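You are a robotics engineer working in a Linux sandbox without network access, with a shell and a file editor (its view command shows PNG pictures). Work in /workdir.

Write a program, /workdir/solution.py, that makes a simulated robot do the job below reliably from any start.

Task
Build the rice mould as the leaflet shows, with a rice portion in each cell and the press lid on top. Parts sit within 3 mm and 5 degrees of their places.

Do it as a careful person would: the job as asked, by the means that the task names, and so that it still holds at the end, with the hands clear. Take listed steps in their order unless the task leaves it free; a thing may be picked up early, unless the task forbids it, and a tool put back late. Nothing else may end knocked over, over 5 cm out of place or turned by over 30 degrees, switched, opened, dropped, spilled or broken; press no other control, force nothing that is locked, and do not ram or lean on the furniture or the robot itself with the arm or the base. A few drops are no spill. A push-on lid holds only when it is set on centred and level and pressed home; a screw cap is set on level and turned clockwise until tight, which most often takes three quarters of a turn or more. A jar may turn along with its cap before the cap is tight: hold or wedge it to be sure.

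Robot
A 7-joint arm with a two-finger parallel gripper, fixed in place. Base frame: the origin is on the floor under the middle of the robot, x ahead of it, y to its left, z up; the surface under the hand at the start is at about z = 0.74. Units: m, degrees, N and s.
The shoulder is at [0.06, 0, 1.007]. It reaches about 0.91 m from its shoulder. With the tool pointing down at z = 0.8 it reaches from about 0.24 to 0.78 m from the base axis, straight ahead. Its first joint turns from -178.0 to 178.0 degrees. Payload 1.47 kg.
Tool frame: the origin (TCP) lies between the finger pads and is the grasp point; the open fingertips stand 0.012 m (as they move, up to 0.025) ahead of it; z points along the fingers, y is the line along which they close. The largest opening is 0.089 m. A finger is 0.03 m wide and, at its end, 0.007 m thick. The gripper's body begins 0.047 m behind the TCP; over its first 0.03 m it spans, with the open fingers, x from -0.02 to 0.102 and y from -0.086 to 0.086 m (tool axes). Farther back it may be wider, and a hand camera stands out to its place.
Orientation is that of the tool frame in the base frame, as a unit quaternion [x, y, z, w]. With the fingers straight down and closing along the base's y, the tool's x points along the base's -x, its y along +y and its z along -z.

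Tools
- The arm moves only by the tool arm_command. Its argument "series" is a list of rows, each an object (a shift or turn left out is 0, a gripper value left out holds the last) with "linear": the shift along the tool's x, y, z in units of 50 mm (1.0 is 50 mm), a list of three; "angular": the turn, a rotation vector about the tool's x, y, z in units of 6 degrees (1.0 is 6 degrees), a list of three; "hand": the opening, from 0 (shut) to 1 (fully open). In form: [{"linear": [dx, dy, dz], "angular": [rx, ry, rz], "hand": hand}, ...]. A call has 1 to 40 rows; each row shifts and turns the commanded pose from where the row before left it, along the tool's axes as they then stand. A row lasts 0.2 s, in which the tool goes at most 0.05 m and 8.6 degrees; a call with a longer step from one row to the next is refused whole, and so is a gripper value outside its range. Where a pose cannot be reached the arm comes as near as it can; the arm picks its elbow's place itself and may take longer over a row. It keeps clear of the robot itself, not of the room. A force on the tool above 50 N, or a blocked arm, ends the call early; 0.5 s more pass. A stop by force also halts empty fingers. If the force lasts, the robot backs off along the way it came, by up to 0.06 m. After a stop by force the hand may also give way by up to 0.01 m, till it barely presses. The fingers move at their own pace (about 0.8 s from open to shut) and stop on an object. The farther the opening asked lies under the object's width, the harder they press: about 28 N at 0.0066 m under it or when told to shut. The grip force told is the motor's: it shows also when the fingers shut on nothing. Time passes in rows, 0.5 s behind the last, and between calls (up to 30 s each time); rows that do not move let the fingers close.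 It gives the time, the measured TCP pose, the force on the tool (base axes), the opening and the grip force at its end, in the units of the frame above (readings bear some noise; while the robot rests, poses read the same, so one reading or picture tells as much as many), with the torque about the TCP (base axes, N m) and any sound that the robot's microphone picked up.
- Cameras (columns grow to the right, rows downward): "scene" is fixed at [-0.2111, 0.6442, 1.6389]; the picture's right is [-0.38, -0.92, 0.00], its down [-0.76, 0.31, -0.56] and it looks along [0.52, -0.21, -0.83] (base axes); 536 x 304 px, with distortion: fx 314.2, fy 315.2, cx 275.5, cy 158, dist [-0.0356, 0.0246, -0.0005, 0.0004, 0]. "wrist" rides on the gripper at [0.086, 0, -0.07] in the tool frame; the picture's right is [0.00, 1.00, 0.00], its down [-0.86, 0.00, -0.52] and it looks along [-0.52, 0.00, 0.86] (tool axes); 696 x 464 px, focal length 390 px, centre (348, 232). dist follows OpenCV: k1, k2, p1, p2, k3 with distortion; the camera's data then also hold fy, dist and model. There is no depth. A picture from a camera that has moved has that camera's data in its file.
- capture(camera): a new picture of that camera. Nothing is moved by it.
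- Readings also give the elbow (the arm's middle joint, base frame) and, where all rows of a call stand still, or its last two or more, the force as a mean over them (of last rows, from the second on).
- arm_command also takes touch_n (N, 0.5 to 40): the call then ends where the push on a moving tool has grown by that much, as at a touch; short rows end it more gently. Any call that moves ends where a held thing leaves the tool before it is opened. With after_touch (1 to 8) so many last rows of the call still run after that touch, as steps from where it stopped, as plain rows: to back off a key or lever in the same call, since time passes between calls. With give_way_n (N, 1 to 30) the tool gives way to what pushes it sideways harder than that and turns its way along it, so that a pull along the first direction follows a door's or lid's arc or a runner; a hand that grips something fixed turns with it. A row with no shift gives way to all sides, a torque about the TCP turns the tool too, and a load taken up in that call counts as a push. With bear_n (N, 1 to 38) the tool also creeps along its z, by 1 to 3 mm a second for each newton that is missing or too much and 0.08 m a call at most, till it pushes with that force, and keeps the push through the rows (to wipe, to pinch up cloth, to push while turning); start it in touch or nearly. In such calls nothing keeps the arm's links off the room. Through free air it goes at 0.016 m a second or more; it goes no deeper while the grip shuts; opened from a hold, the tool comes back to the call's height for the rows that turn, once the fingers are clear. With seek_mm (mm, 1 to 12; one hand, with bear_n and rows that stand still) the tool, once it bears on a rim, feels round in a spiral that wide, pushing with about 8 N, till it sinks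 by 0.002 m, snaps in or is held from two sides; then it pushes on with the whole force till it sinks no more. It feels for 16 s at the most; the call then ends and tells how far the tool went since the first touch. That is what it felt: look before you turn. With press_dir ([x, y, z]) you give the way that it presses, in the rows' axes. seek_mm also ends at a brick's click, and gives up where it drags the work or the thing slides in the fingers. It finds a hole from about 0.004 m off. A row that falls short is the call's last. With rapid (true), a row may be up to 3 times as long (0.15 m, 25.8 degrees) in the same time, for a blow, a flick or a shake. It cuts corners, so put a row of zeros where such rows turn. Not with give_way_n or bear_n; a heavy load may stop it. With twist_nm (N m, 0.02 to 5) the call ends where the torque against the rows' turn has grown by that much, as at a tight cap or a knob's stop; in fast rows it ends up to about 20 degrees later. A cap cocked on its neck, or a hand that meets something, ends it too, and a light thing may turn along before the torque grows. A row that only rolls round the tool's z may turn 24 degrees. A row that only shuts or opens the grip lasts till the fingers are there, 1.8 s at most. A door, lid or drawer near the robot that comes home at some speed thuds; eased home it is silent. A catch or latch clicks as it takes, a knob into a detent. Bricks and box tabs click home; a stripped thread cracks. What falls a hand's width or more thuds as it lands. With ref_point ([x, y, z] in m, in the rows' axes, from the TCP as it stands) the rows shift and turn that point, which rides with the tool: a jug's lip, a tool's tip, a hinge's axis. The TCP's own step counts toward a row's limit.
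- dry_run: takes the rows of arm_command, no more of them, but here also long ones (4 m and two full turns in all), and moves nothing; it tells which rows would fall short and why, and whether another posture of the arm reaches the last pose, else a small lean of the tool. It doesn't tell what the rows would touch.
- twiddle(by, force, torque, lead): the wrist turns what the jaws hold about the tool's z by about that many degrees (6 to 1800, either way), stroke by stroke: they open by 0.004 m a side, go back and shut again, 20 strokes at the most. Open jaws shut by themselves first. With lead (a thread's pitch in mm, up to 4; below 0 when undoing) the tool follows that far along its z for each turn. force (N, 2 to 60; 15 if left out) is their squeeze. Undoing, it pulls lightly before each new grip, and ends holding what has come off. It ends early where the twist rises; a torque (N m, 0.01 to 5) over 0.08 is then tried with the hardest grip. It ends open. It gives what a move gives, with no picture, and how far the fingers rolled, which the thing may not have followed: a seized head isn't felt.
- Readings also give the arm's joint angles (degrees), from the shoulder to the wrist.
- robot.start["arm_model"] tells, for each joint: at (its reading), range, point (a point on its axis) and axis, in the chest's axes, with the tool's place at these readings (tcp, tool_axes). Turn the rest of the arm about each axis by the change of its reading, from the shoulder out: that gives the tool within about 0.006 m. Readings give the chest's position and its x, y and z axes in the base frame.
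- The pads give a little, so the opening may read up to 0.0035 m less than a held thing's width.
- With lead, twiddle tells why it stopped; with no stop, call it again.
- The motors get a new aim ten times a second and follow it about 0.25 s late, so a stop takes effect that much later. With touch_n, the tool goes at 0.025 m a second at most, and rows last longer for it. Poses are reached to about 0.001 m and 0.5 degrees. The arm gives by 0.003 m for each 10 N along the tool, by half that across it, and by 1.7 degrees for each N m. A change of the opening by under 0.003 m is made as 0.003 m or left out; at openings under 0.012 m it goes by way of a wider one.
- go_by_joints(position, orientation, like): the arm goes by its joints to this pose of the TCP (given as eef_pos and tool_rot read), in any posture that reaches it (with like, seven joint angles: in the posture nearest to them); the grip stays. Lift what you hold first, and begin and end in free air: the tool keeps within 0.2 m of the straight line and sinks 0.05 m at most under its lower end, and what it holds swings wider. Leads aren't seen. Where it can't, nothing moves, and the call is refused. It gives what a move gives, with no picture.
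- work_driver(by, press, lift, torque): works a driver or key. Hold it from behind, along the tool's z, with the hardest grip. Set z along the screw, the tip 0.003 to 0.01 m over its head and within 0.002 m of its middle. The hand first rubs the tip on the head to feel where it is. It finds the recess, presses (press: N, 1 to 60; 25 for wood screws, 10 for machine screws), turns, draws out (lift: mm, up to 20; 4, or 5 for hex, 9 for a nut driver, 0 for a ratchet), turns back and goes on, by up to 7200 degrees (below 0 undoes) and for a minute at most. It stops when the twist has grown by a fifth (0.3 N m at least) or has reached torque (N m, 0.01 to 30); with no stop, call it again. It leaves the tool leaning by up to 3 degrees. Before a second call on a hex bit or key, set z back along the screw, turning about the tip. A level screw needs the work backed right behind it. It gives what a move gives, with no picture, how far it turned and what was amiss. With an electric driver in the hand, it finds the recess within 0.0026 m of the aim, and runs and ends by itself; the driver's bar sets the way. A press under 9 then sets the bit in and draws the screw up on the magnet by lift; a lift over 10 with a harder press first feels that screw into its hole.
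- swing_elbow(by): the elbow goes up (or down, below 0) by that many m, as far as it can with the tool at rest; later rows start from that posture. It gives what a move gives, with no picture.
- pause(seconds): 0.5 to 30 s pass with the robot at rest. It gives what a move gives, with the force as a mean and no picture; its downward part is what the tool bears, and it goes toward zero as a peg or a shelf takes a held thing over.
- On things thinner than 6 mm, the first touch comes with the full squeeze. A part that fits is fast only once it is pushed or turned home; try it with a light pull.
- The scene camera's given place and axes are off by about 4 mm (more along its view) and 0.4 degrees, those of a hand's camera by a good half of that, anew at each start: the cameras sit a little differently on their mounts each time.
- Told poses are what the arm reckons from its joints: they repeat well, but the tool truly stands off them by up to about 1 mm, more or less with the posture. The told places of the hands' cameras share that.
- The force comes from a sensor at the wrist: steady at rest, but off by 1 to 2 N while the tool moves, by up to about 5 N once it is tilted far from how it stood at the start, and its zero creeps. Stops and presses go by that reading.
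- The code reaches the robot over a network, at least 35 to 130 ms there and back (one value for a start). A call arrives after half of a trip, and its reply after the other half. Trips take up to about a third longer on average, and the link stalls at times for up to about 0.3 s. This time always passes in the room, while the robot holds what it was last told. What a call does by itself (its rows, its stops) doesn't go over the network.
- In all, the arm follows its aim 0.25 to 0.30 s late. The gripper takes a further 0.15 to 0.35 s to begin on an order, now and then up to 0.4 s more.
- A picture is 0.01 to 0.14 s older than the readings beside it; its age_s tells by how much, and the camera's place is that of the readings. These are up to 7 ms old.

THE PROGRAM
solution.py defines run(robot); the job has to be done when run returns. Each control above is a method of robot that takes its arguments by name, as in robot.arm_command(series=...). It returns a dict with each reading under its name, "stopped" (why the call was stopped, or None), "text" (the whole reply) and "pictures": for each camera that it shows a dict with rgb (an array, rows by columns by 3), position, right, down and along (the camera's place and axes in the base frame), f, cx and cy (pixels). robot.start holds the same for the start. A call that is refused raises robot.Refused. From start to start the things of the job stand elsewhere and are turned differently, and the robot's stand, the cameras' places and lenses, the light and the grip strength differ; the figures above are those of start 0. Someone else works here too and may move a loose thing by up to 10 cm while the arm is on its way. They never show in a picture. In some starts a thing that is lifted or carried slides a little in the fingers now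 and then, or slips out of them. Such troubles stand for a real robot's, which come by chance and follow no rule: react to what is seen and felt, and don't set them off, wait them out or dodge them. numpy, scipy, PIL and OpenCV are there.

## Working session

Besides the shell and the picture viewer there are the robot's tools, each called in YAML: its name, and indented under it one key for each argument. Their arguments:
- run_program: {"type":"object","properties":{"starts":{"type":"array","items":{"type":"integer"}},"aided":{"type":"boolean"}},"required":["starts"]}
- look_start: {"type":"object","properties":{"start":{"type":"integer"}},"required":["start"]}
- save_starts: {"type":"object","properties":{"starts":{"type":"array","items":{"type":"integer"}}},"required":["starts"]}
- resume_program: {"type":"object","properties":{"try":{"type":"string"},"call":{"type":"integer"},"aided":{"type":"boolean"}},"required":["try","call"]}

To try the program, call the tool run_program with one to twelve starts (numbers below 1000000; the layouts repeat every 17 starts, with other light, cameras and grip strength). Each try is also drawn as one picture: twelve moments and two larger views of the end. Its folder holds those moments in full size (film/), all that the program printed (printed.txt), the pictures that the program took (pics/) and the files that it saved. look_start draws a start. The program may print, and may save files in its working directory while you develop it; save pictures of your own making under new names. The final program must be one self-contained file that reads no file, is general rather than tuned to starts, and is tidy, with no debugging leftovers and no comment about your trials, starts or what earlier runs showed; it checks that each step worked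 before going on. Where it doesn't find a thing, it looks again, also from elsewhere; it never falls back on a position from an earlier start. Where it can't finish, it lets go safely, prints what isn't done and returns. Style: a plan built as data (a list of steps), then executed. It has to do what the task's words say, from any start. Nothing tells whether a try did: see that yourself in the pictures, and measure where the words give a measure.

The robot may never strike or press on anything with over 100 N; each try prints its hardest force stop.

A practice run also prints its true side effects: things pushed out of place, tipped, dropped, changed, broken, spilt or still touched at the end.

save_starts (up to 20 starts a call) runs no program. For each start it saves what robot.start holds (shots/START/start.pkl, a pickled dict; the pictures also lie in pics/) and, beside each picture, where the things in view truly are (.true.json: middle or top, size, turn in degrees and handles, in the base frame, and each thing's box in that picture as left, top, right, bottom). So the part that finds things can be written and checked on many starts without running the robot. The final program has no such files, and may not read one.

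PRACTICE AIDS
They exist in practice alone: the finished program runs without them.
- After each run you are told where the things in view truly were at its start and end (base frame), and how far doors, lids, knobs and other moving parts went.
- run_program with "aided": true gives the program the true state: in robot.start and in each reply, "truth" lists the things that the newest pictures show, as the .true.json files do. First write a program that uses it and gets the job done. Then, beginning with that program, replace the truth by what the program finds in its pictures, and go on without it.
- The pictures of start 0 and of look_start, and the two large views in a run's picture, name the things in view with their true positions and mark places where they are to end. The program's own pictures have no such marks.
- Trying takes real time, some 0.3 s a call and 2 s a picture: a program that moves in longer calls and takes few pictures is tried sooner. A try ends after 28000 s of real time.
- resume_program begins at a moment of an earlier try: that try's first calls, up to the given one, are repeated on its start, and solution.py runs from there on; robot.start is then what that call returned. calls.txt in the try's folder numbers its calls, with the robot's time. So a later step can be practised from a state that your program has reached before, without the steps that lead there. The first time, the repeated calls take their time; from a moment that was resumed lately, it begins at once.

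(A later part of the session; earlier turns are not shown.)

View /workdir/v/w.png

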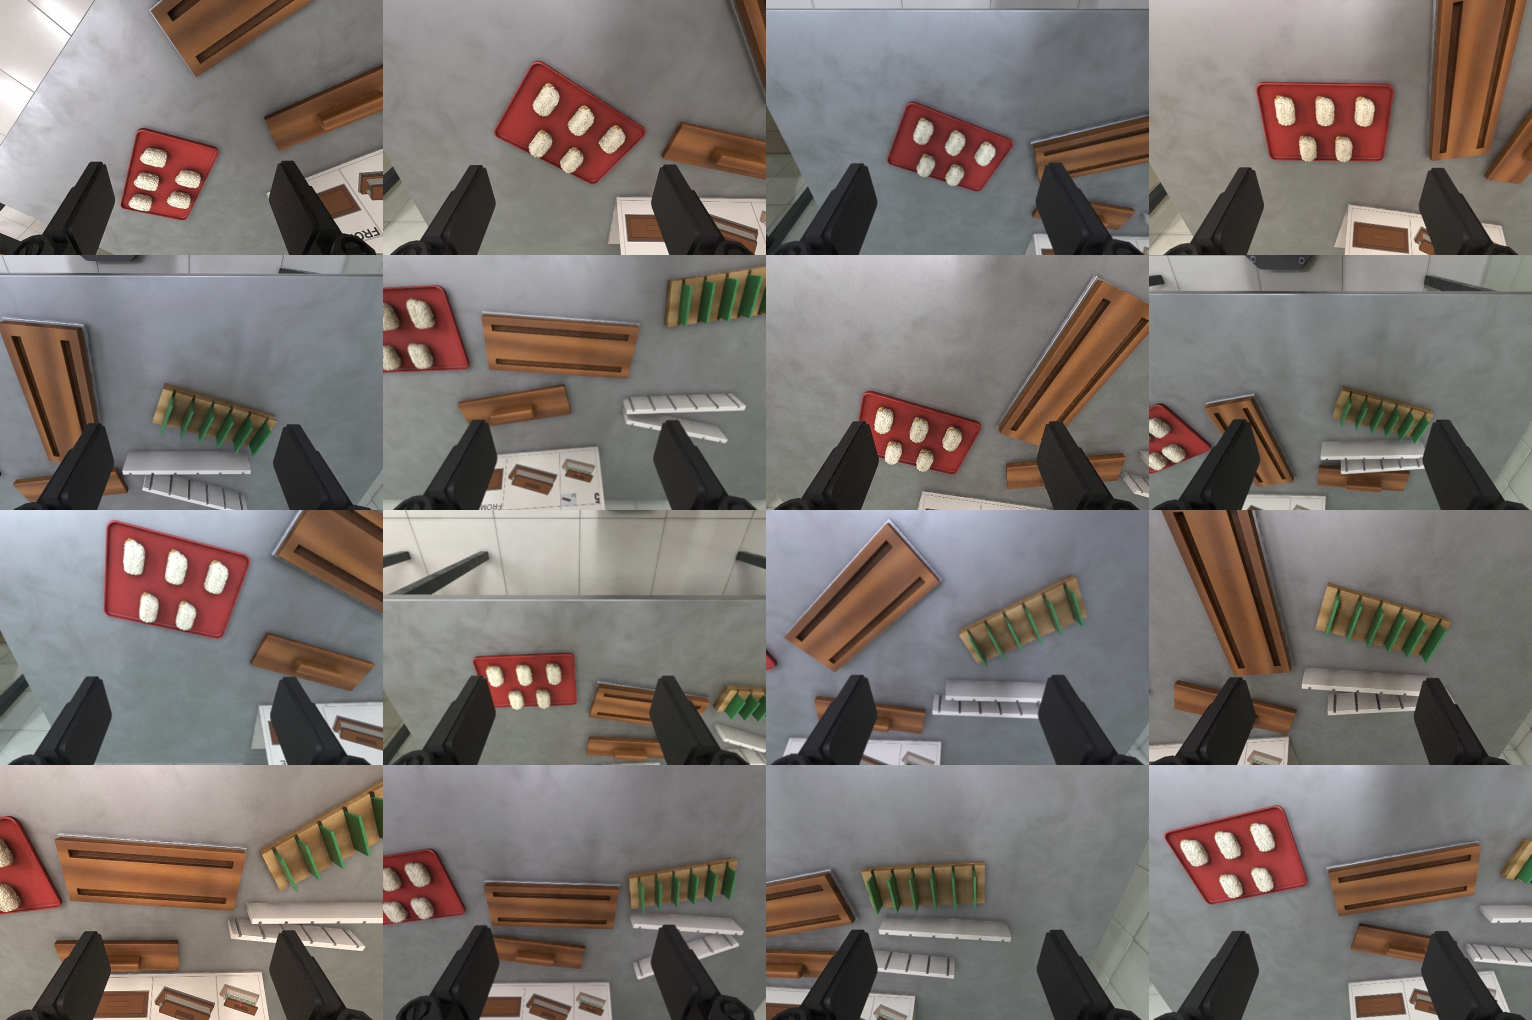

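look_start:
  start: 9

```text
t: 0.0
eef_pos: [0.2995, -0.2464, 1.0771]
tool_rot: [0.0, 1.0, 0.0, 0.0]
wrist_force: [0.0, 0.0, 0.0]
ft_torque: [0.0, 0.0, 0.0]
grip_width: 0.0889
grasp_force: 0.1
joint angles: [-44.6, -26.2, -0.9, 123.9, -0.4, 82.3, 134.6]
elbow: [0.0011, 0.057, 1.2929]
chest position: [-0.0, 0.0001, 1.0069]
chest axes: [[1.0, 0.0, 0.0], [0.0, 1.0, 0.0], [0.0, 0.0, 1.0]]
pictures: runs/002_start9/pics/000_scene.png, runs/002_start9/pics/000_wrist.png
```

```bash
cd /workdir; cat > base.py <<'EOF'
import numpy as np, cv2, json, pickle, time
from scipy.spatial.transform import Rotation as Rot

def unit(v):
    v=np.asarray(v,float); return v/np.linalg.norm(v)
def pose(r): return np.array(r['eef_pos'],float), Rot.from_quat(r['tool_rot']).as_matrix()
def down(yaw):
    c,s=np.cos(np.radians(yaw)),np.sin(np.radians(yaw))
    return np.array([[c,s,0],[s,-c,0],[0,0,-1.]])
def rows_to(p,R,p1,R1,step=0.045,turn=8,hand=None):
    rv=Rot.from_matrix(R.T@R1).as_rotvec()
    n=int(max(1,np.ceil(np.linalg.norm(p1-p)/step),np.ceil(np.degrees(np.linalg.norm(rv))/turn)))
    rows=[];Rk=R
    for k in range(n):
        row={'linear':(Rk.T@(p1-p)/n/0.05).tolist(),'angular':(np.degrees(rv)/n/6).tolist()}
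        if hand is not None: row['hand']=hand
        rows.append(row); Rk=Rk@Rot.from_rotvec(rv/n).as_matrix()
    return rows
EOF
cat base.py > solution.py; cat >> solution.py <<'EOF'
CAM=np.array([0.086,0,-0.07]); 
def run(robot):
    st={'r':robot.start}
    def go(p1,R1,**k):
        p,R=pose(st['r'])
        rows=rows_to(p,R,np.array(p1,float),R1,**k)
        t0=time.time()
        for i in range(0,len(rows),40):
            st['r']=robot.arm_command(series=rows[i:i+40])
        print('go',np.round(p1,4),'->',st['r']['eef_pos'],st['r']['stopped'],st['r']['joint angles'],list(st['r'].get('pictures',{})),time.time()-t0)
    def snap():
        r=robot.capture(camera='wrist'); print(r['text']); print(list(r.keys()))
        return r
    print(robot.start['truth'])
    print([a for a in dir(robot) if not a.startswith('_')])
    def ry(a): return Rot.from_euler('y',a,degrees=True).as_matrix()
    # leaflet
    go([0.55,0.05,1.0],ry(-15)@down(180)); print(st['r']['text']); snap()
    go([0.66,0.12,0.97],ry(-15)@down(180)); snap()
    go([0.66,-0.03,0.97],ry(-15)@down(180)); snap()
    go([0.55,0.05,1.0],down(180))
    go([0.55,0.05,1.0],down(90)); snap()
    go([0.46,0.06,0.90],down(90)); snap()
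    go([0.6,0.33,0.90],down(90)); snap()
    go([0.6,0.33,0.85],down(180)); snap()
    go([0.36,0.37,0.86],down(180)); snap()
    go([0.36,0.37,0.86],down(100)); snap()
    p,R=pose(st['r'])
    print(robot.dry_run(series=rows_to(p,R,np.array([0.9,0.2,0.8]),R,step=0.2))['text'])
    print(robot.dry_run(series=rows_to(p,R,np.array([0.7,0.2,0.8]),R,step=0.2)))
EOF
```

```text
(no output)
```

run_program:
  starts: [5]
  aided: true

```text
start 5: the program ran to its end; ended at 22 s after 21 calls; force stops 0; side effects: none; picture: runs/003_start5/film.png
truly, at the start (base frame, m): mould base middle [0.46, 0.059, 0.753], turned -94.0 degrees; slotted wall middle [0.593, 0.335, 0.765], turned -87.0 degrees; slotted wall middle [0.659, 0.336, 0.765], turned 76.0 degrees; divider middle [0.348, 0.458, 0.772], turned -82.0 degrees; divider middle [0.353, 0.422, 0.772], turned -82.0 degrees; divider middle [0.358, 0.386, 0.772], turned -82.0 degrees; divider middle [0.363, 0.351, 0.772], turned -82.0 degrees; divider middle [0.368, 0.315, 0.772], turned -82.0 degrees; divider middle [0.373, 0.279, 0.772], turned -82.0 degrees; rice portion middle [0.389, -0.196, 0.76], turned -87.0 degrees; rice portion middle [0.393, -0.266, 0.76], turned -87.0 degrees; rice portion middle [0.396, -0.336, 0.76], turned -87.0 degrees; rice portion middle [0.473, -0.227, 0.76], turned -87.0 degrees; rice portion middle [0.476, -0.297, 0.76], turned -87.0 degrees; press lid middle [0.616, -0.055, 0.764], turned -79.0 degrees; divider rack middle [0.36, 0.369, 0.751], turned -82.0 degrees
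truly, at the end (base frame, m): mould base middle [0.46, 0.059, 0.753], turned -94.0 degrees; slotted wall middle [0.593, 0.335, 0.765], turned -87.0 degrees; slotted wall middle [0.659, 0.336, 0.765], turned 76.0 degrees; divider middle [0.348, 0.458, 0.772], turned -82.0 degrees; divider middle [0.353, 0.422, 0.772], turned -82.0 degrees; divider middle [0.358, 0.386, 0.772], turned -82.0 degrees; divider middle [0.363, 0.351, 0.772], turned -82.0 degrees; divider middle [0.368, 0.315, 0.772], turned -82.0 degrees; divider middle [0.373, 0.279, 0.772], turned -82.0 degrees; rice portion middle [0.389, -0.196, 0.76], turned -87.0 degrees; rice portion middle [0.393, -0.266, 0.76], turned -87.0 degrees; rice portion middle [0.396, -0.336, 0.76], turned -87.0 degrees; rice portion middle [0.473, -0.227, 0.76], turned -87.0 degrees; rice portion middle [0.476, -0.297, 0.76], turned -87.0 degrees; divider rack middle [0.36, 0.369, 0.751], turned -82.0 degrees
 2: joint 1 at its end (1 is at the shoulder); short by 0.011 m and 0.0 degrees; no clear posture reaches the last pose from here)
{'stopped': None, 'text': 'every row is in reach', 'every row is in reach': '', 'truth': [{'name': 'mould base', 'centre': [0.46, 0.059, 0.753], 'size': [0.304, 0.12, 0.026], 'yaw': -94.0, 'tilt': 0, 'foot_top_z': [0.74, 0.766]}, {'name': 'slotted wall', 'centre': [0.593, 0.335, 0.765], 'size': [0.26, 0.012, 0.05], 'yaw': -87.0, 'tilt': 0, 'foot_top_z': [0.74, 0.79]}, {'name': 'slotted wall', 'centre': [0.659, 0.336, 0.765], 'size': [0.26, 0.012, 0.05], 'yaw': 76.0, 'tilt': 0, 'foot_top_z': [0.74, 0.79]}, {'name': 'divider', 'centre': [0.348, 0.458, 0.772], 'size': [0.004, 0.066, 0.04], 'yaw': -82.0, 'tilt': 0, 'foot_top_z': [0.752, 0.792]}, {'name': 'divider', 'centre': [0.353, 0.422, 0.772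], 'size': [0.004, 0.066, 0.04], 'yaw': -82.0, 'tilt': 0, 'foot_top_z': [0.752, 0.792]}, {'name': 'divider', 'centre': [0.358, 0.386, 0.772], 'size': [0.004, 0.066, 0.04], 'yaw': -82.0, 'tilt': 0, 'foot_top_z': [0.752, 0.792]}, {'name': 'divider', 'centre': [0.363, 0.351, 0.772], 'size': [0.004, 0.066, 0.04], 'yaw': -82.0, 'tilt': 0, 'foot_top_z': [0.752, 0.792]}, {'name': 'divider', 'centre': [0.368, 0.315, 0.772], 'size': [0.004, 0.066, 0.04], 'yaw': -82.0, 'tilt': 0, 'foot_top_z': [0.752, 0.792]}, {'name': 'divider', 'centre': [0.373, 0.279, 0.772], 'size': [0.004, 0.066, 0.04], 'yaw': -82.0, 'tilt': 0, 'foot_top_z': [0.752, 0.792]}, {'name': 'rice portion', 'centre': [0.389, -0.196, 0.76], 'size': [0.033, 0.051, 0.033], 'yaw': -87.0, 'tilt': 0, 'foot_top_z': [0.744, 0.777]}, {'name': 'rice portion', 'centre': [0.393, -0.266, 0.76], 'size': [0.033, 0.051, 0.033], 'yaw': -87.0, 'tilt': 0, 'foot_top_z': [0.744, 0.777]}, {'name': 'rice portion', 'centre': [0.396, -0.336, 0.76], 'size': [0.033, 0.051, 0.033], 'yaw': -87.0, 'tilt': 0, 'foot_top_z': [0.744, 0.777]}, {'name': 'rice portion', 'centre': [0.473, -0.227, 0.76], 'size': [0.033, 0.051, 0.033], 'yaw': -87.0, 'tilt': 0, 'foot_top_z': [0.744, 0.777]}, {'name': 'rice portion', 'centre': [0.476, -0.297, 0.76], 'size': [0.033, 0.051, 0.033], 'yaw': -87.0, 'tilt': 0, 'foot_top_z': [0.744, 0.777]}, {'name': 'press lid', 'centre': [0.616, -0.055, 0.764], 'size': [0.26, 0.082, 0.048], 'yaw': -79.0, 'tilt': 0, 'foot_top_z': [0.74, 0.788]}, {'name': 'divider rack', 'centre': [0.36, 0.369, 0.751], 'size': [0.22, 0.08, 0.022], 'yaw': -82.0, 'tilt': 0, 'foot_top_z': [0.74, 0.762]}], 'pictures': {}}
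```

```bash
cd /workdir/runs/003_start5; ls . pics film; cut -c1-400 printed.txt | head -120; cat calls.txt | cut -c1-200
```

```text
.:
calls.txt
film
film.png
pics
printed.txt
solution.py

film:
00_0s.png
01_0s.png
02_6s.png
03_6s.png
04_6s.png
05_13s.png
06_13s.png
07_19s.png
08_19s.png
09_19s.png
10_22s.png
11_22s.png

pics:
000_scene.json
000_scene.png
000_wrist.json
000_wrist.png
002_wrist.json
002_wrist.png
004_wrist.json
004_wrist.png
006_wrist.json
006_wrist.png
010_wrist.json
010_wrist.png
012_wrist.json
012_wrist.png
015_wrist.json
015_wrist.png
017_wrist.json
017_wrist.png
020_wrist.json
020_wrist.png
022_wrist.json
022_wrist.png
[{'name': 'mould base', 'centre': [0.46, 0.059, 0.753], 'size': [0.304, 0.12, 0.026], 'yaw': -94.0, 'tilt': 0, 'foot_top_z': [0.74, 0.766]}, {'name': 'slotted wall', 'centre': [0.593, 0.335, 0.765], 'size': [0.26, 0.012, 0.05], 'yaw': -87.0, 'tilt': 0, 'foot_top_z': [0.74, 0.79]}, {'name': 'slotted wall', 'centre': [0.659, 0.336, 0.765], 'size': [0.26, 0.012, 0.05], 'yaw': 76.0, 'tilt': 0, 'foot_t
['Refused', 'start']
go [0.55 0.05 1.  ] -> [0.5495, 0.0498, 1.0] None [98.3, -46.5, -72.1, 119.6, -54.4, 70.8, -136.1] [] 0.7116668224334717
t: 1.6
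eef_pos: [0.5495, 0.0498, 1.0]
tool_rot: [0.0, 0.992, 0.0, 0.127]
wrist_force: [0.1, 0.5, 0.6]
ft_torque: [-0.07, 0.03, 0.02]
grip_width: 0.0888
grasp_force: 0.1
joint angles: [98.3, -46.5, -72.1, 119.6, -54.4, 70.8, -136.1]
elbow: [0.138, -0.1919, 1.2212]
joints allow a turn about the tool's z of: [340.0, -40.0]
chest position: [0.0001, -0.0001, 1.007]
chest axes: [[1.0, 0.0, 0.0], [0.0, 1.0, 0.0], [0.0, 0.0, 1.0]]
taken
['stopped', 'text', 'taken', 'truth', 'pictures']
go [0.66 0.12 0.97] -> [0.6602, 0.1202, 0.9697] None [133.5, -47.1, -98.2, 95.7, -58.2, 69.2, -134.9] [] 0.5547115802764893
taken
['stopped', 'text', 'taken', 'truth', 'pictures']
go [ 0.66 -0.03  0.97] -> [0.6602, -0.0292, 0.9711] None [114.1, -49.6, -93.5, 99.3, -58.1, 67.8, -149.1] [] 0.577725887298584
taken
['stopped', 'text', 'taken', 'truth', 'pictures']
go [0.55 0.05 1.  ] -> [0.5499, 0.0488, 0.9993] None [111.5, -42.9, -82.8, 104.9, -43.0, 83.9, -143.2] [] 0.5937714576721191
go [0.55 0.05 1.  ] -> [0.5502, 0.0499, 1.0003] None [110.7, -22.9, -93.9, 106.0, -23.5, 74.2, -66.4] [] 1.2809882164001465
taken
['stopped', 'text', 'taken', 'truth', 'pictures']
go [0.46 0.06 0.9 ] -> [0.46, 0.0605, 0.8999] None [83.8, -25.0, -71.4, 135.7, -29.2, 56.0, -58.6] [] 0.6054055690765381
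taken
['stopped', 'text', 'taken', 'truth', 'pictures']
go [0.6  0.33 0.9 ] -> [0.6008, 0.3291, 0.8992] None [175.0, -50.2, -122.1, 75.9, -41.8, 76.3, -37.1] [] 1.282170295715332
taken
['stopped', 'text', 'taken', 'truth', 'pictures']
go [0.6  0.33 0.85] -> [0.5996, 0.3306, 0.8501] None [170.4, -61.2, -111.6, 78.4, -56.8, 77.6, -120.8] [] 1.498655080795288
taken
['stopped', 'text', 'taken', 'truth', 'pictures']
go [0.36 0.37 0.86] -> [0.3594, 0.3703, 0.8607] None [157.6, -45.8, -95.9, 120.6, -51.8, 65.2, -93.0] [] 0.7674434185028076
taken
['stopped', 'text', 'taken', 'truth', 'pictures']
go [0.36 0.37 0.86] -> [0.3602, 0.3707, 0.8595] None [162.1, -30.3, -105.8, 122.2, -36.3, 54.8, -22.7] [] 1.200798749923706
taken
['stopped', 'text', 'taken', 'truth', 'pictures']
would fall short: row 2, 3 (row 2: joint 1 at its end (1 is at the shoulder); short by 0.011 m and 0.0 degrees; no clear posture reaches the last pose from here)
{'stopped': None, 'text': 'every row is in reach', 'every row is in reach': '', 'truth': [{'name': 'mould base', 'centre': [0.46, 0.059, 0.753], 'size': [0.304, 0.12, 0.026], 'yaw': -94.0, 'tilt': 0, 'foot_top_z': [0.74, 0.766]}, {'name': 'slotted wall', 'centre': [0.593, 0.335, 0.765], 'size': [0.26, 0.012, 0.05], 'yaw': -87.0, 'tilt': 0, 'foot_top_z': [0.74, 0.79]}, {'name': 'slotted wall', 'cen
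1 1.6 s arm_command
2 1.6 s capture
3 2.9 s arm_command
4 2.9 s capture
5 4.3 s arm_command
6 4.4 s capture
7 5.8 s arm_command
8 8.8 s arm_command
9 8.8 s capture
10 10.2 s arm_command
11 10.3 s capture
12 13.1 s arm_command
13 13.1 s capture
14 16.9 s arm_command
15 16.9 s capture
16 18.7 s arm_command
17 18.8 s capture
18 21.6 s arm_command
19 21.6 s capture
20 21.7 s dry_run
21 21.8 s dry_run
```

View /workdir/runs/003_start5/film.png

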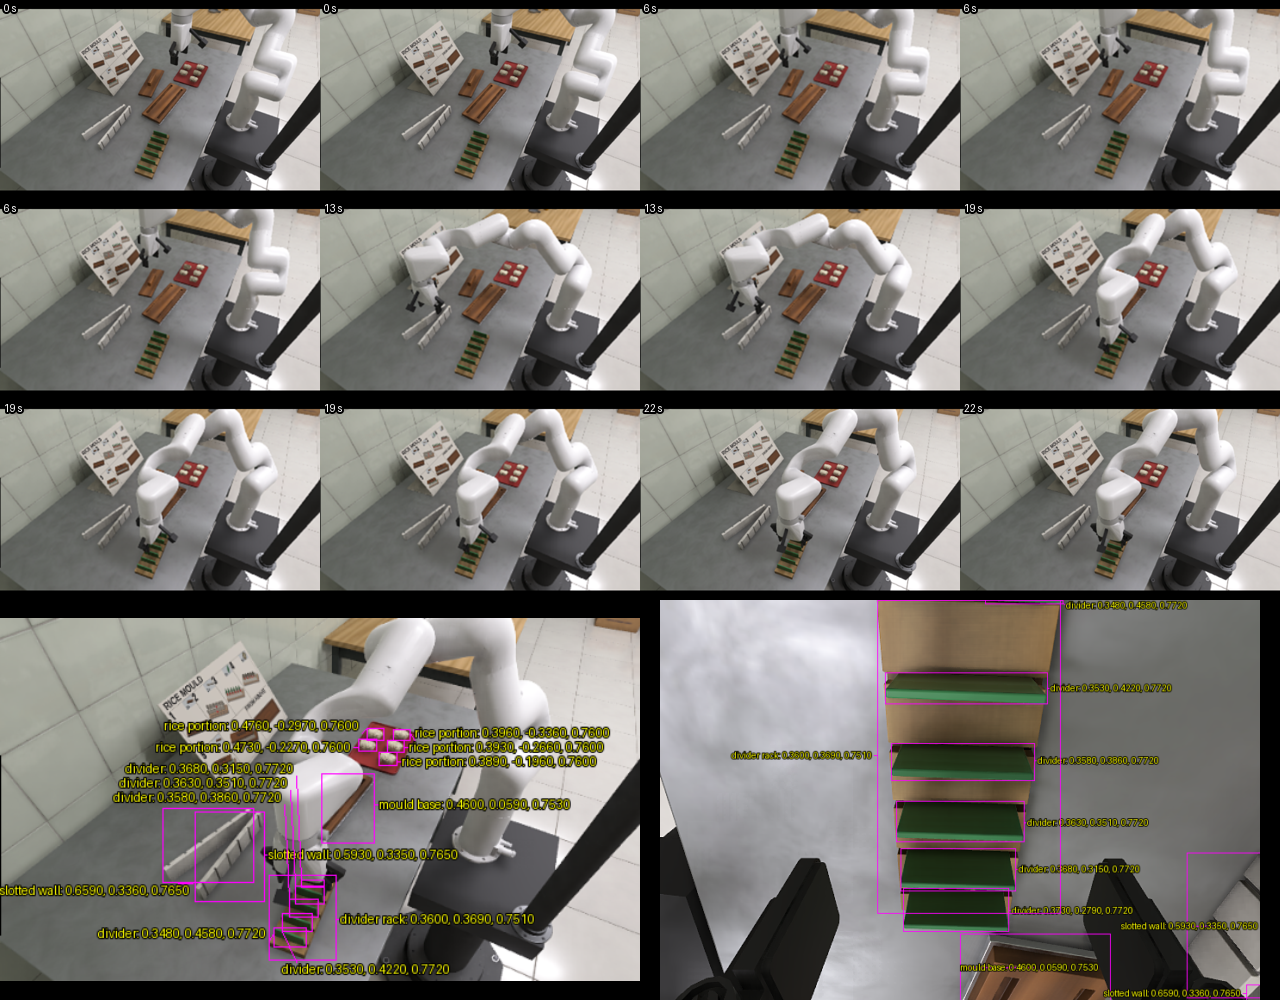

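```bash
cd /workdir; cat > mont.py <<'EOF'
import sys,cv2,numpy as np
out=sys.argv[1]; cols=int(sys.argv[2]); sc=float(sys.argv[3]); fs=sys.argv[4:]
ims=[]
for f in fs:
    im=cv2.imread(f); im=cv2.resize(im,None,fx=sc,fy=sc,interpolation=cv2.INTER_CUBIC if sc>1 else cv2.INTER_AREA)
    cv2.putText(im,'/'.join(f.split('/')[-3::2]),(4,14),0,0.45,(0,255,255),1); ims.append(im)
H=max(i.shape[0] for i in ims);W=max(i.shape[1] for i in ims)
ims=[cv2.copyMakeBorder(i,0,H-i.shape[0],0,W-i.shape[1],0) for i in ims]
while len(ims)%cols: ims.append(ims[0]*0)
cv2.imwrite(out,np.vstack([np.hstack(ims[i:i+cols]) for i in range(0,len(ims),cols)]))
EOF
P=runs/003_start5/pics; python3 mont.py v/a.png 2 1.1 $P/002_wrist.png $P/004_wrist.png $P/006_wrist.png $P/010_wrist.png;  python3 mont.py v/b.png 2 1.1 $P/012_wrist.png $P/015_wrist.png $P/017_wrist.png $P/020_wrist.png
```

```text
(no output)
```

View /workdir/v/a.png

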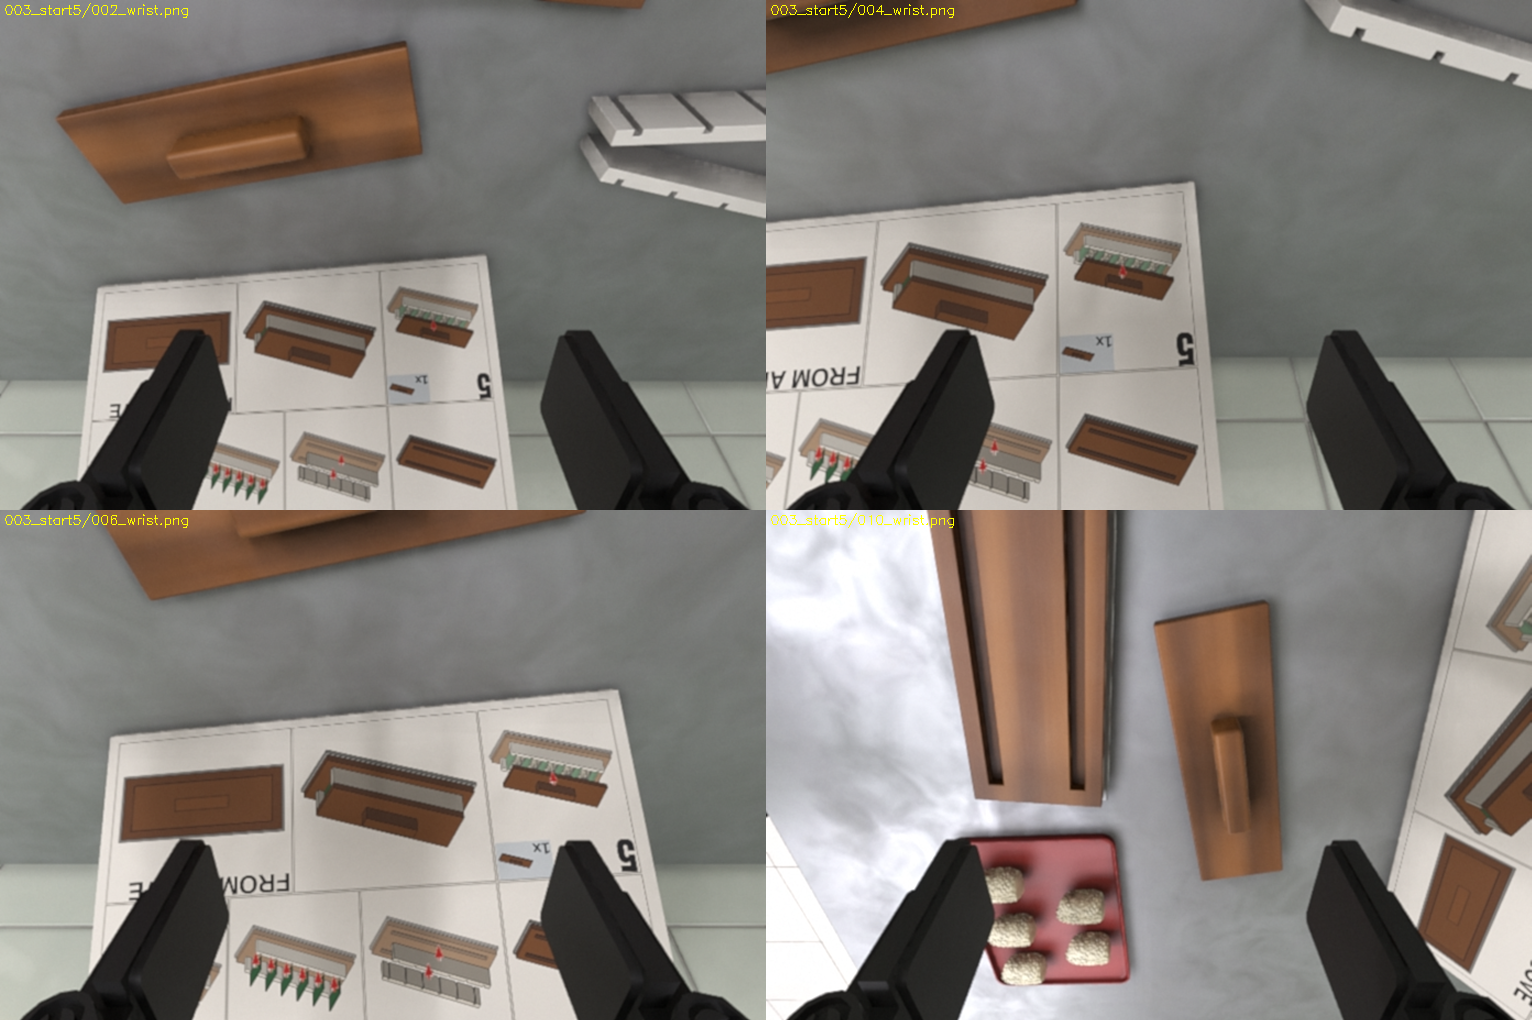

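View /workdir/v/b.png

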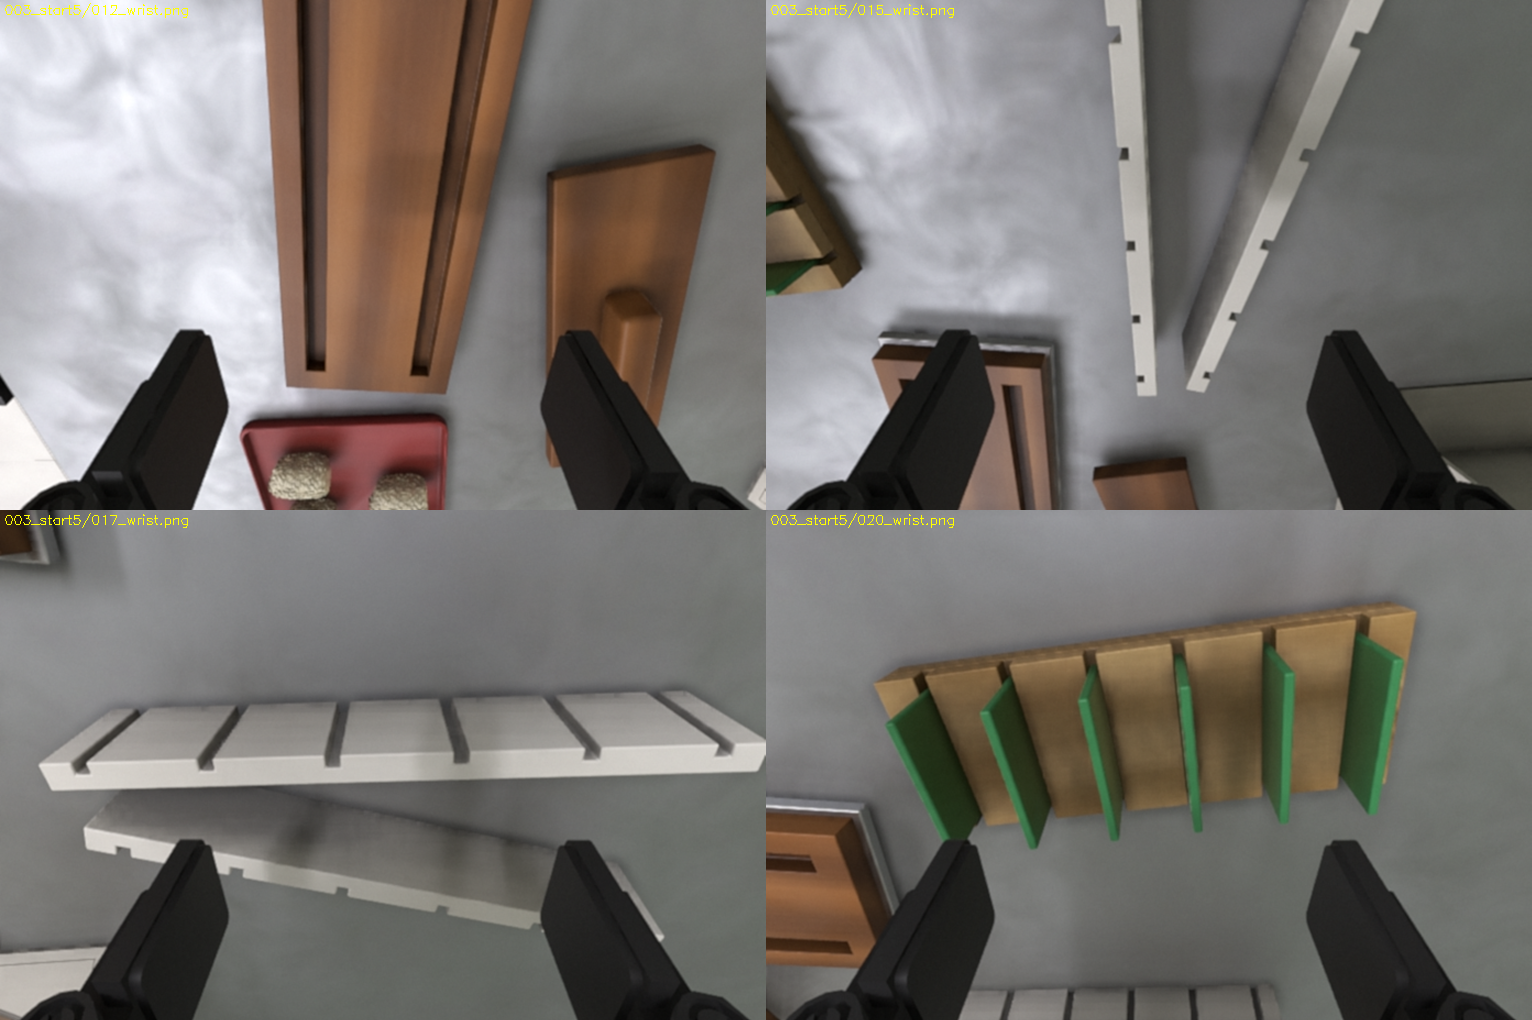

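```bash
cd /workdir; cat >> base.py <<'EOF'

class Kin:
    def __init__(s,start):
        m=start['arm_model']; s.q0=np.radians(m['at']); s.a=np.array(m['axis'],float); s.a/=np.linalg.norm(s.a,axis=1)[:,None]
        s.p=np.array(m['point'])+np.array(start['chest position']); s.lim=np.radians(m['range'])
        s.tcp=np.array(m['tcp'])+np.array(start['chest position'])
        s.R0=Rot.from_matrix(np.array(m['tool_axes']).T).as_matrix()
    def fk(s,q):
        R=np.eye(3);t=np.zeros(3);A=[];P=[]
        Rs=Rot.from_rotvec(s.a*(q-s.q0)[:,None]).as_matrix()
        for i in range(7):
            A.append(R@s.a[i]);P.append(R@s.p[i]+t)
            t=t+R@(s.p[i]-Rs[i]@s.p[i]); R=R@Rs[i]
        p=R@s.tcp+t;A=np.array(A)
        return p,R@s.R0,np.vstack([np.cross(A,p-np.array(P)).T,A.T])
    def ik(s,p,R):
        az=np.arctan2(p[1],p[0]-0.06); yaw=np.arctan2(R[1,0],R[0,0])
        q=np.array([az,0.2,0,1.6,0,1.3,(az-yaw+np.pi)%(2*np.pi)-np.pi])
        for it in range(60):
            pp,RR,J=s.fk(q); e=np.r_[p-pp,Rot.from_matrix(R@RR.T).as_rotvec()*0.3]
            if np.linalg.norm(e)<1e-5: break
            J[3:]*=0.3; J[:,2]=0
            d=J.T@np.linalg.solve(J@J.T+1e-4*np.eye(6),e); q=q+d*min(1,0.4/np.abs(d).max())
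        return np.degrees(q),np.linalg.norm(e)
EOF
cat base.py > solution.py; cat >> solution.py <<'EOF'
CAM=np.array([0.086,0,-0.07]); 
def run(robot):
    st={'r':robot.start}; K=Kin(robot.start)
    def show(tag):
        r=st['r']; print(tag,r['t'],r['eef_pos'],r['tool_rot'],r['stopped'],r['joint angles'],r['wrist_force'],r['grip_width'],r['grasp_force'])
    def go(p1,R1,hand=None,step=0.045,**k):
        p,R=pose(st['r'])
        rows=rows_to(p,R,np.array(p1,float),R1,hand=hand,step=step)
        for i in range(0,len(rows),40):
            st['r']=robot.arm_command(series=rows[i:i+40],**k)
        show('go %s'%np.round(p1,4))
    def snap():
        st['r']=robot.pause(seconds=0.5); show('   rest')
        r=robot.capture(camera='wrist')
    def ry(a): return Rot.from_euler('y',a,degrees=True).as_matrix()
    def rx(a): return Rot.from_euler('x',a,degrees=True).as_matrix()
    def joints(p,R):
        q,e=K.ik(np.array(p),R); print('ik',q.round(1),e)
        st['r']=robot.go_by_joints(position=list(map(float,p)),orientation=Rot.from_matrix(R).as_quat().tolist(),like=q.tolist()); show('joints'); print(st['r']['text'])
    def look(target,yaw,d,tilt=0):
        R=down(yaw)@ry(tilt); al=R@np.array([-0.5169,0,0.8561]); c=np.array(target)-al*d
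        go(c-R@CAM,R); snap()
    joints([0.45,0.0,1.0],down(90))
    for k in range(3):
        st['r']=robot.arm_command(series=[{}]); show('zero')
    B=[0.392,-0.055,0.766]
    for yaw in (65,20,-25,-70,-115):
        look(B,yaw,0.26,15)
    look([0.44,0.05,0.766],-115,0.15,15)
    look([0.35,-0.15,0.766],-115,0.15,15)
    look([0.35,-0.15,0.766],-25,0.15,0)
    look([0.44,0.05,0.766],-25,0.15,0)
    for yaw in (-107,-17,73):
        look([0.608,-0.087,0.77],yaw,0.22,10)
    for yaw in (77,-13):
        look([0.438,-0.386,0.76],yaw,0.20,10)
    look([0.415,-0.308,0.76],-13,0.14,0)
    look([0.415,-0.308,0.76],77,0.14,0)
    go([0.45,0,1.0],down(0))
    for yaw in (90,0,-90):
        look([0.44,0.236,0.79],yaw,0.17,10)
    for yaw in (-90,0,90):
        look([0.60,0.26,0.79],yaw,0.20,10)
    look([0.582,0.33,0.79],90,0.13,10)
    look([0.582,0.22,0.79],0,0.13,10)
    go([0.45,0,1.05],down(90))
    joints([0.50,0.0,1.1],down(150))
    go([0.62,0.0,1.02],ry(-22)@down(170)); snap()
    go([0.62,-0.1,1.02],ry(-28)@down(170)); snap()
    go([0.62,0.1,1.02],ry(-28)@down(170)); snap()
EOF
```

```text
(no output)
```

run_program:
  starts: [8]
  aided: true

```text
start 8: the program ran to its end; ended at 112 s after 88 calls; force stops 0; side effects: none; picture: runs/004_start8/film.png
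truly, at the start (base frame, m): mould base middle [0.392, -0.055, 0.753], turned 65.0 degrees; slotted wall middle [0.625, 0.248, 0.765], turned -93.0 degrees; slotted wall middle [0.582, 0.275, 0.765], turned 90.0 degrees; divider middle [0.435, 0.326, 0.772], turned -88.0 degrees; divider middle [0.437, 0.29, 0.772], turned -88.0 degrees; divider middle [0.438, 0.254, 0.772], turned -88.0 degrees; divider middle [0.439, 0.218, 0.772], turned -88.0 degrees; divider middle [0.441, 0.182, 0.772], turned -88.0 degrees; divider middle [0.442, 0.146, 0.772], turned -88.0 degrees; rice portion middle [0.415, -0.308, 0.76], turned -103.0 degrees; rice portion middle [0.399, -0.377, 0.76], turned -103.0 degrees; rice portion middle [0.382, -0.445, 0.76], turned -103.0 degrees; rice portion middle [0.486, -0.362, 0.76], turned -103.0 degrees; rice portion middle [0.47, -0.43, 0.76], turned -103.0 degrees; press lid middle [0.608, -0.087, 0.764], turned -107.0 degrees; red tray middle [0.438, -0.386, 0.745], turned -103.0 degrees
truly, at the end (base frame, m): mould base middle [0.392, -0.055, 0.753], turned 65.0 degrees; slotted wall middle [0.625, 0.248, 0.765], turned -93.0 degrees; slotted wall middle [0.582, 0.275, 0.765], turned 90.0 degrees; divider middle [0.435, 0.326, 0.772], turned -88.0 degrees; divider middle [0.437, 0.29, 0.772], turned -88.0 degrees; divider middle [0.438, 0.254, 0.772], turned -88.0 degrees; divider middle [0.439, 0.218, 0.772], turned -88.0 degrees; divider middle [0.441, 0.182, 0.772], turned -88.0 degrees; divider middle [0.442, 0.146, 0.772], turned -88.0 degrees; rice portion middle [0.415, -0.308, 0.76], turned -103.0 degrees; rice portion middle [0.399, -0.377, 0.76], turned -103.0 degrees; rice portion middle [0.382, -0.445, 0.76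], turned -103.0 degrees; rice portion middle [0.486, -0.362, 0.76], turned -103.0 degrees; rice portion middle [0.47, -0.43, 0.76], turned -103.0 degrees; press lid middle [0.608, -0.087, 0.764], turned -107.0 degrees; mould leaflet middle [0.838, 0.036, 0.873], turned -87.0 degrees
, 94.8, 28.7, 59.0, -84.2] [-0.4, 0.6, 0.0] 0.0887 0.1
   rest 89.1 [0.6004, 0.2595, 0.8929] [0.705, 0.703, 0.061, -0.065] None [-132.2, -29.5, 149.1, 94.8, 28.6, 59.0, -84.0] [-0.4, 0.4, -0.1] 0.0887 0.0
go [0.582  0.3043 0.8274] 90.3 [0.5812, 0.3041, 0.8267] [0.704, 0.705, 0.06, -0.061] None [-127.9, -35.3, 150.8, 97.7, 33.1, 50.7, -83.2] [-0.3, 0.3, -0.2] 0.0887 0.0
   rest 91.3 [0.5817, 0.3042, 0.8272] [0.704, 0.704, 0.061, -0.061] None [-127.9, -35.3, 150.8, 97.7, 33.2, 50.7, -83.2] [-0.1, 0.3, -0.3] 0.0887 0.1
go [0.5563 0.22   0.8274] 95.2 [0.5567, 0.22, 0.827] [0.996, -0.002, 0.089, -0.002] None [-102.6, -32.4, 124.7, 118.1, 36.6, 37.9, 0.6] [-0.3, 0.0, 0.0] 0.0887 0.2
   rest 96.2 [0.5566, 0.22, 0.827] [0.996, -0.001, 0.089, -0.003] None [-102.6, -32.4, 124.7, 118.1, 36.6, 37.9, 0.6] [-0.1, -0.1, 0.2] 0.0887 0.1
go [0.45 0.   1.05] 99.4 [0.4517, -0.0, 1.0509] [0.706, 0.708, 0.0, 0.001] None [-105.2, 38.4, 124.3, 118.7, -31.0, 86.0, -61.9] [-0.4, 0.3, 0.1] 0.0887 0.1
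ik [   0.    -7.2    0.   103.     0.    84.2 -150. ] 2.6930815544240864e-06
joints 102.6 [0.5001, 0.0001, 1.0999] [0.258, 0.966, 0.0, 0.0] None [-1.2, -7.2, 1.2, 103.0, 0.1, 84.1, -150.2] [0.1, 0.4, -0.3] 0.0887 0.1
t: 102.6
eef_pos: [0.5001, 0.0001, 1.0999]
tool_rot: [0.258, 0.966, 0.0, 0.0]
wrist_force: [0.1, 0.4, -0.3]
ft_torque: [-0.06, 0.01, 0.0]
grip_width: 0.0887
grasp_force: 0.1
joint angles: [-1.2, -7.2, 1.2, 103.0, 0.1, 84.1, -150.2]
elbow: [0.0761, 0.0009, 1.3041]
chest position: [0.0, -0.0001, 1.007]
chest axes: [[1.0, 0.0, 0.0], [0.0, 1.0, 0.0], [0.0, 0.0, 1.0]]
go [0.62 0.   1.02] 104.1 [0.6198, -0.0004, 1.0198] [0.088, 0.978, 0.016, 0.19] None [-0.4, 0.5, 0.4, 115.4, -0.1, 42.2, -169.6] [-0.1, 0.1, -0.2] 0.0887 0.1
   rest 105.2 [0.6199, -0.0003, 1.0202] [0.088, 0.977, 0.017, 0.192] None [-0.4, 0.4, 0.4, 115.5, -0.1, 42.0, -169.6] [-0.1, 0.0, -0.4] 0.0887 0.1
go [ 0.62 -0.1   1.02] 108.5 [0.6202, -0.1, 1.02] [0.083, 0.967, 0.023, 0.241] None [-95.2, 36.9, 96.6, 115.8, -48.4, 46.7, -149.3] [-0.2, -0.8, -0.2] 0.0887 0.0
   rest 109.5 [0.6202, -0.0999, 1.0201] [0.083, 0.967, 0.022, 0.24] None [-95.2, 36.9, 96.6, 115.8, -48.4, 46.7, -149.3] [-0.1, -0.6, -0.1] 0.0887 0.0
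go [0.62 0.1  1.02] 111.3 [0.6199, 0.102, 1.0192] [0.083, 0.967, 0.021, 0.24] None [-74.1, 22.5, 93.5, 116.4, -44.0, 44.1, -129.2] [-0.6, 0.3, -0.2] 0.0887 0.0
   rest 112.3 [0.6197, 0.0999, 1.0194] [0.083, 0.967, 0.022, 0.24] None [-74.6, 22.7, 93.8, 116.5, -44.0, 44.0, -129.3] [-0.1, -0.9, 0.0] 0.0887 0.1
```

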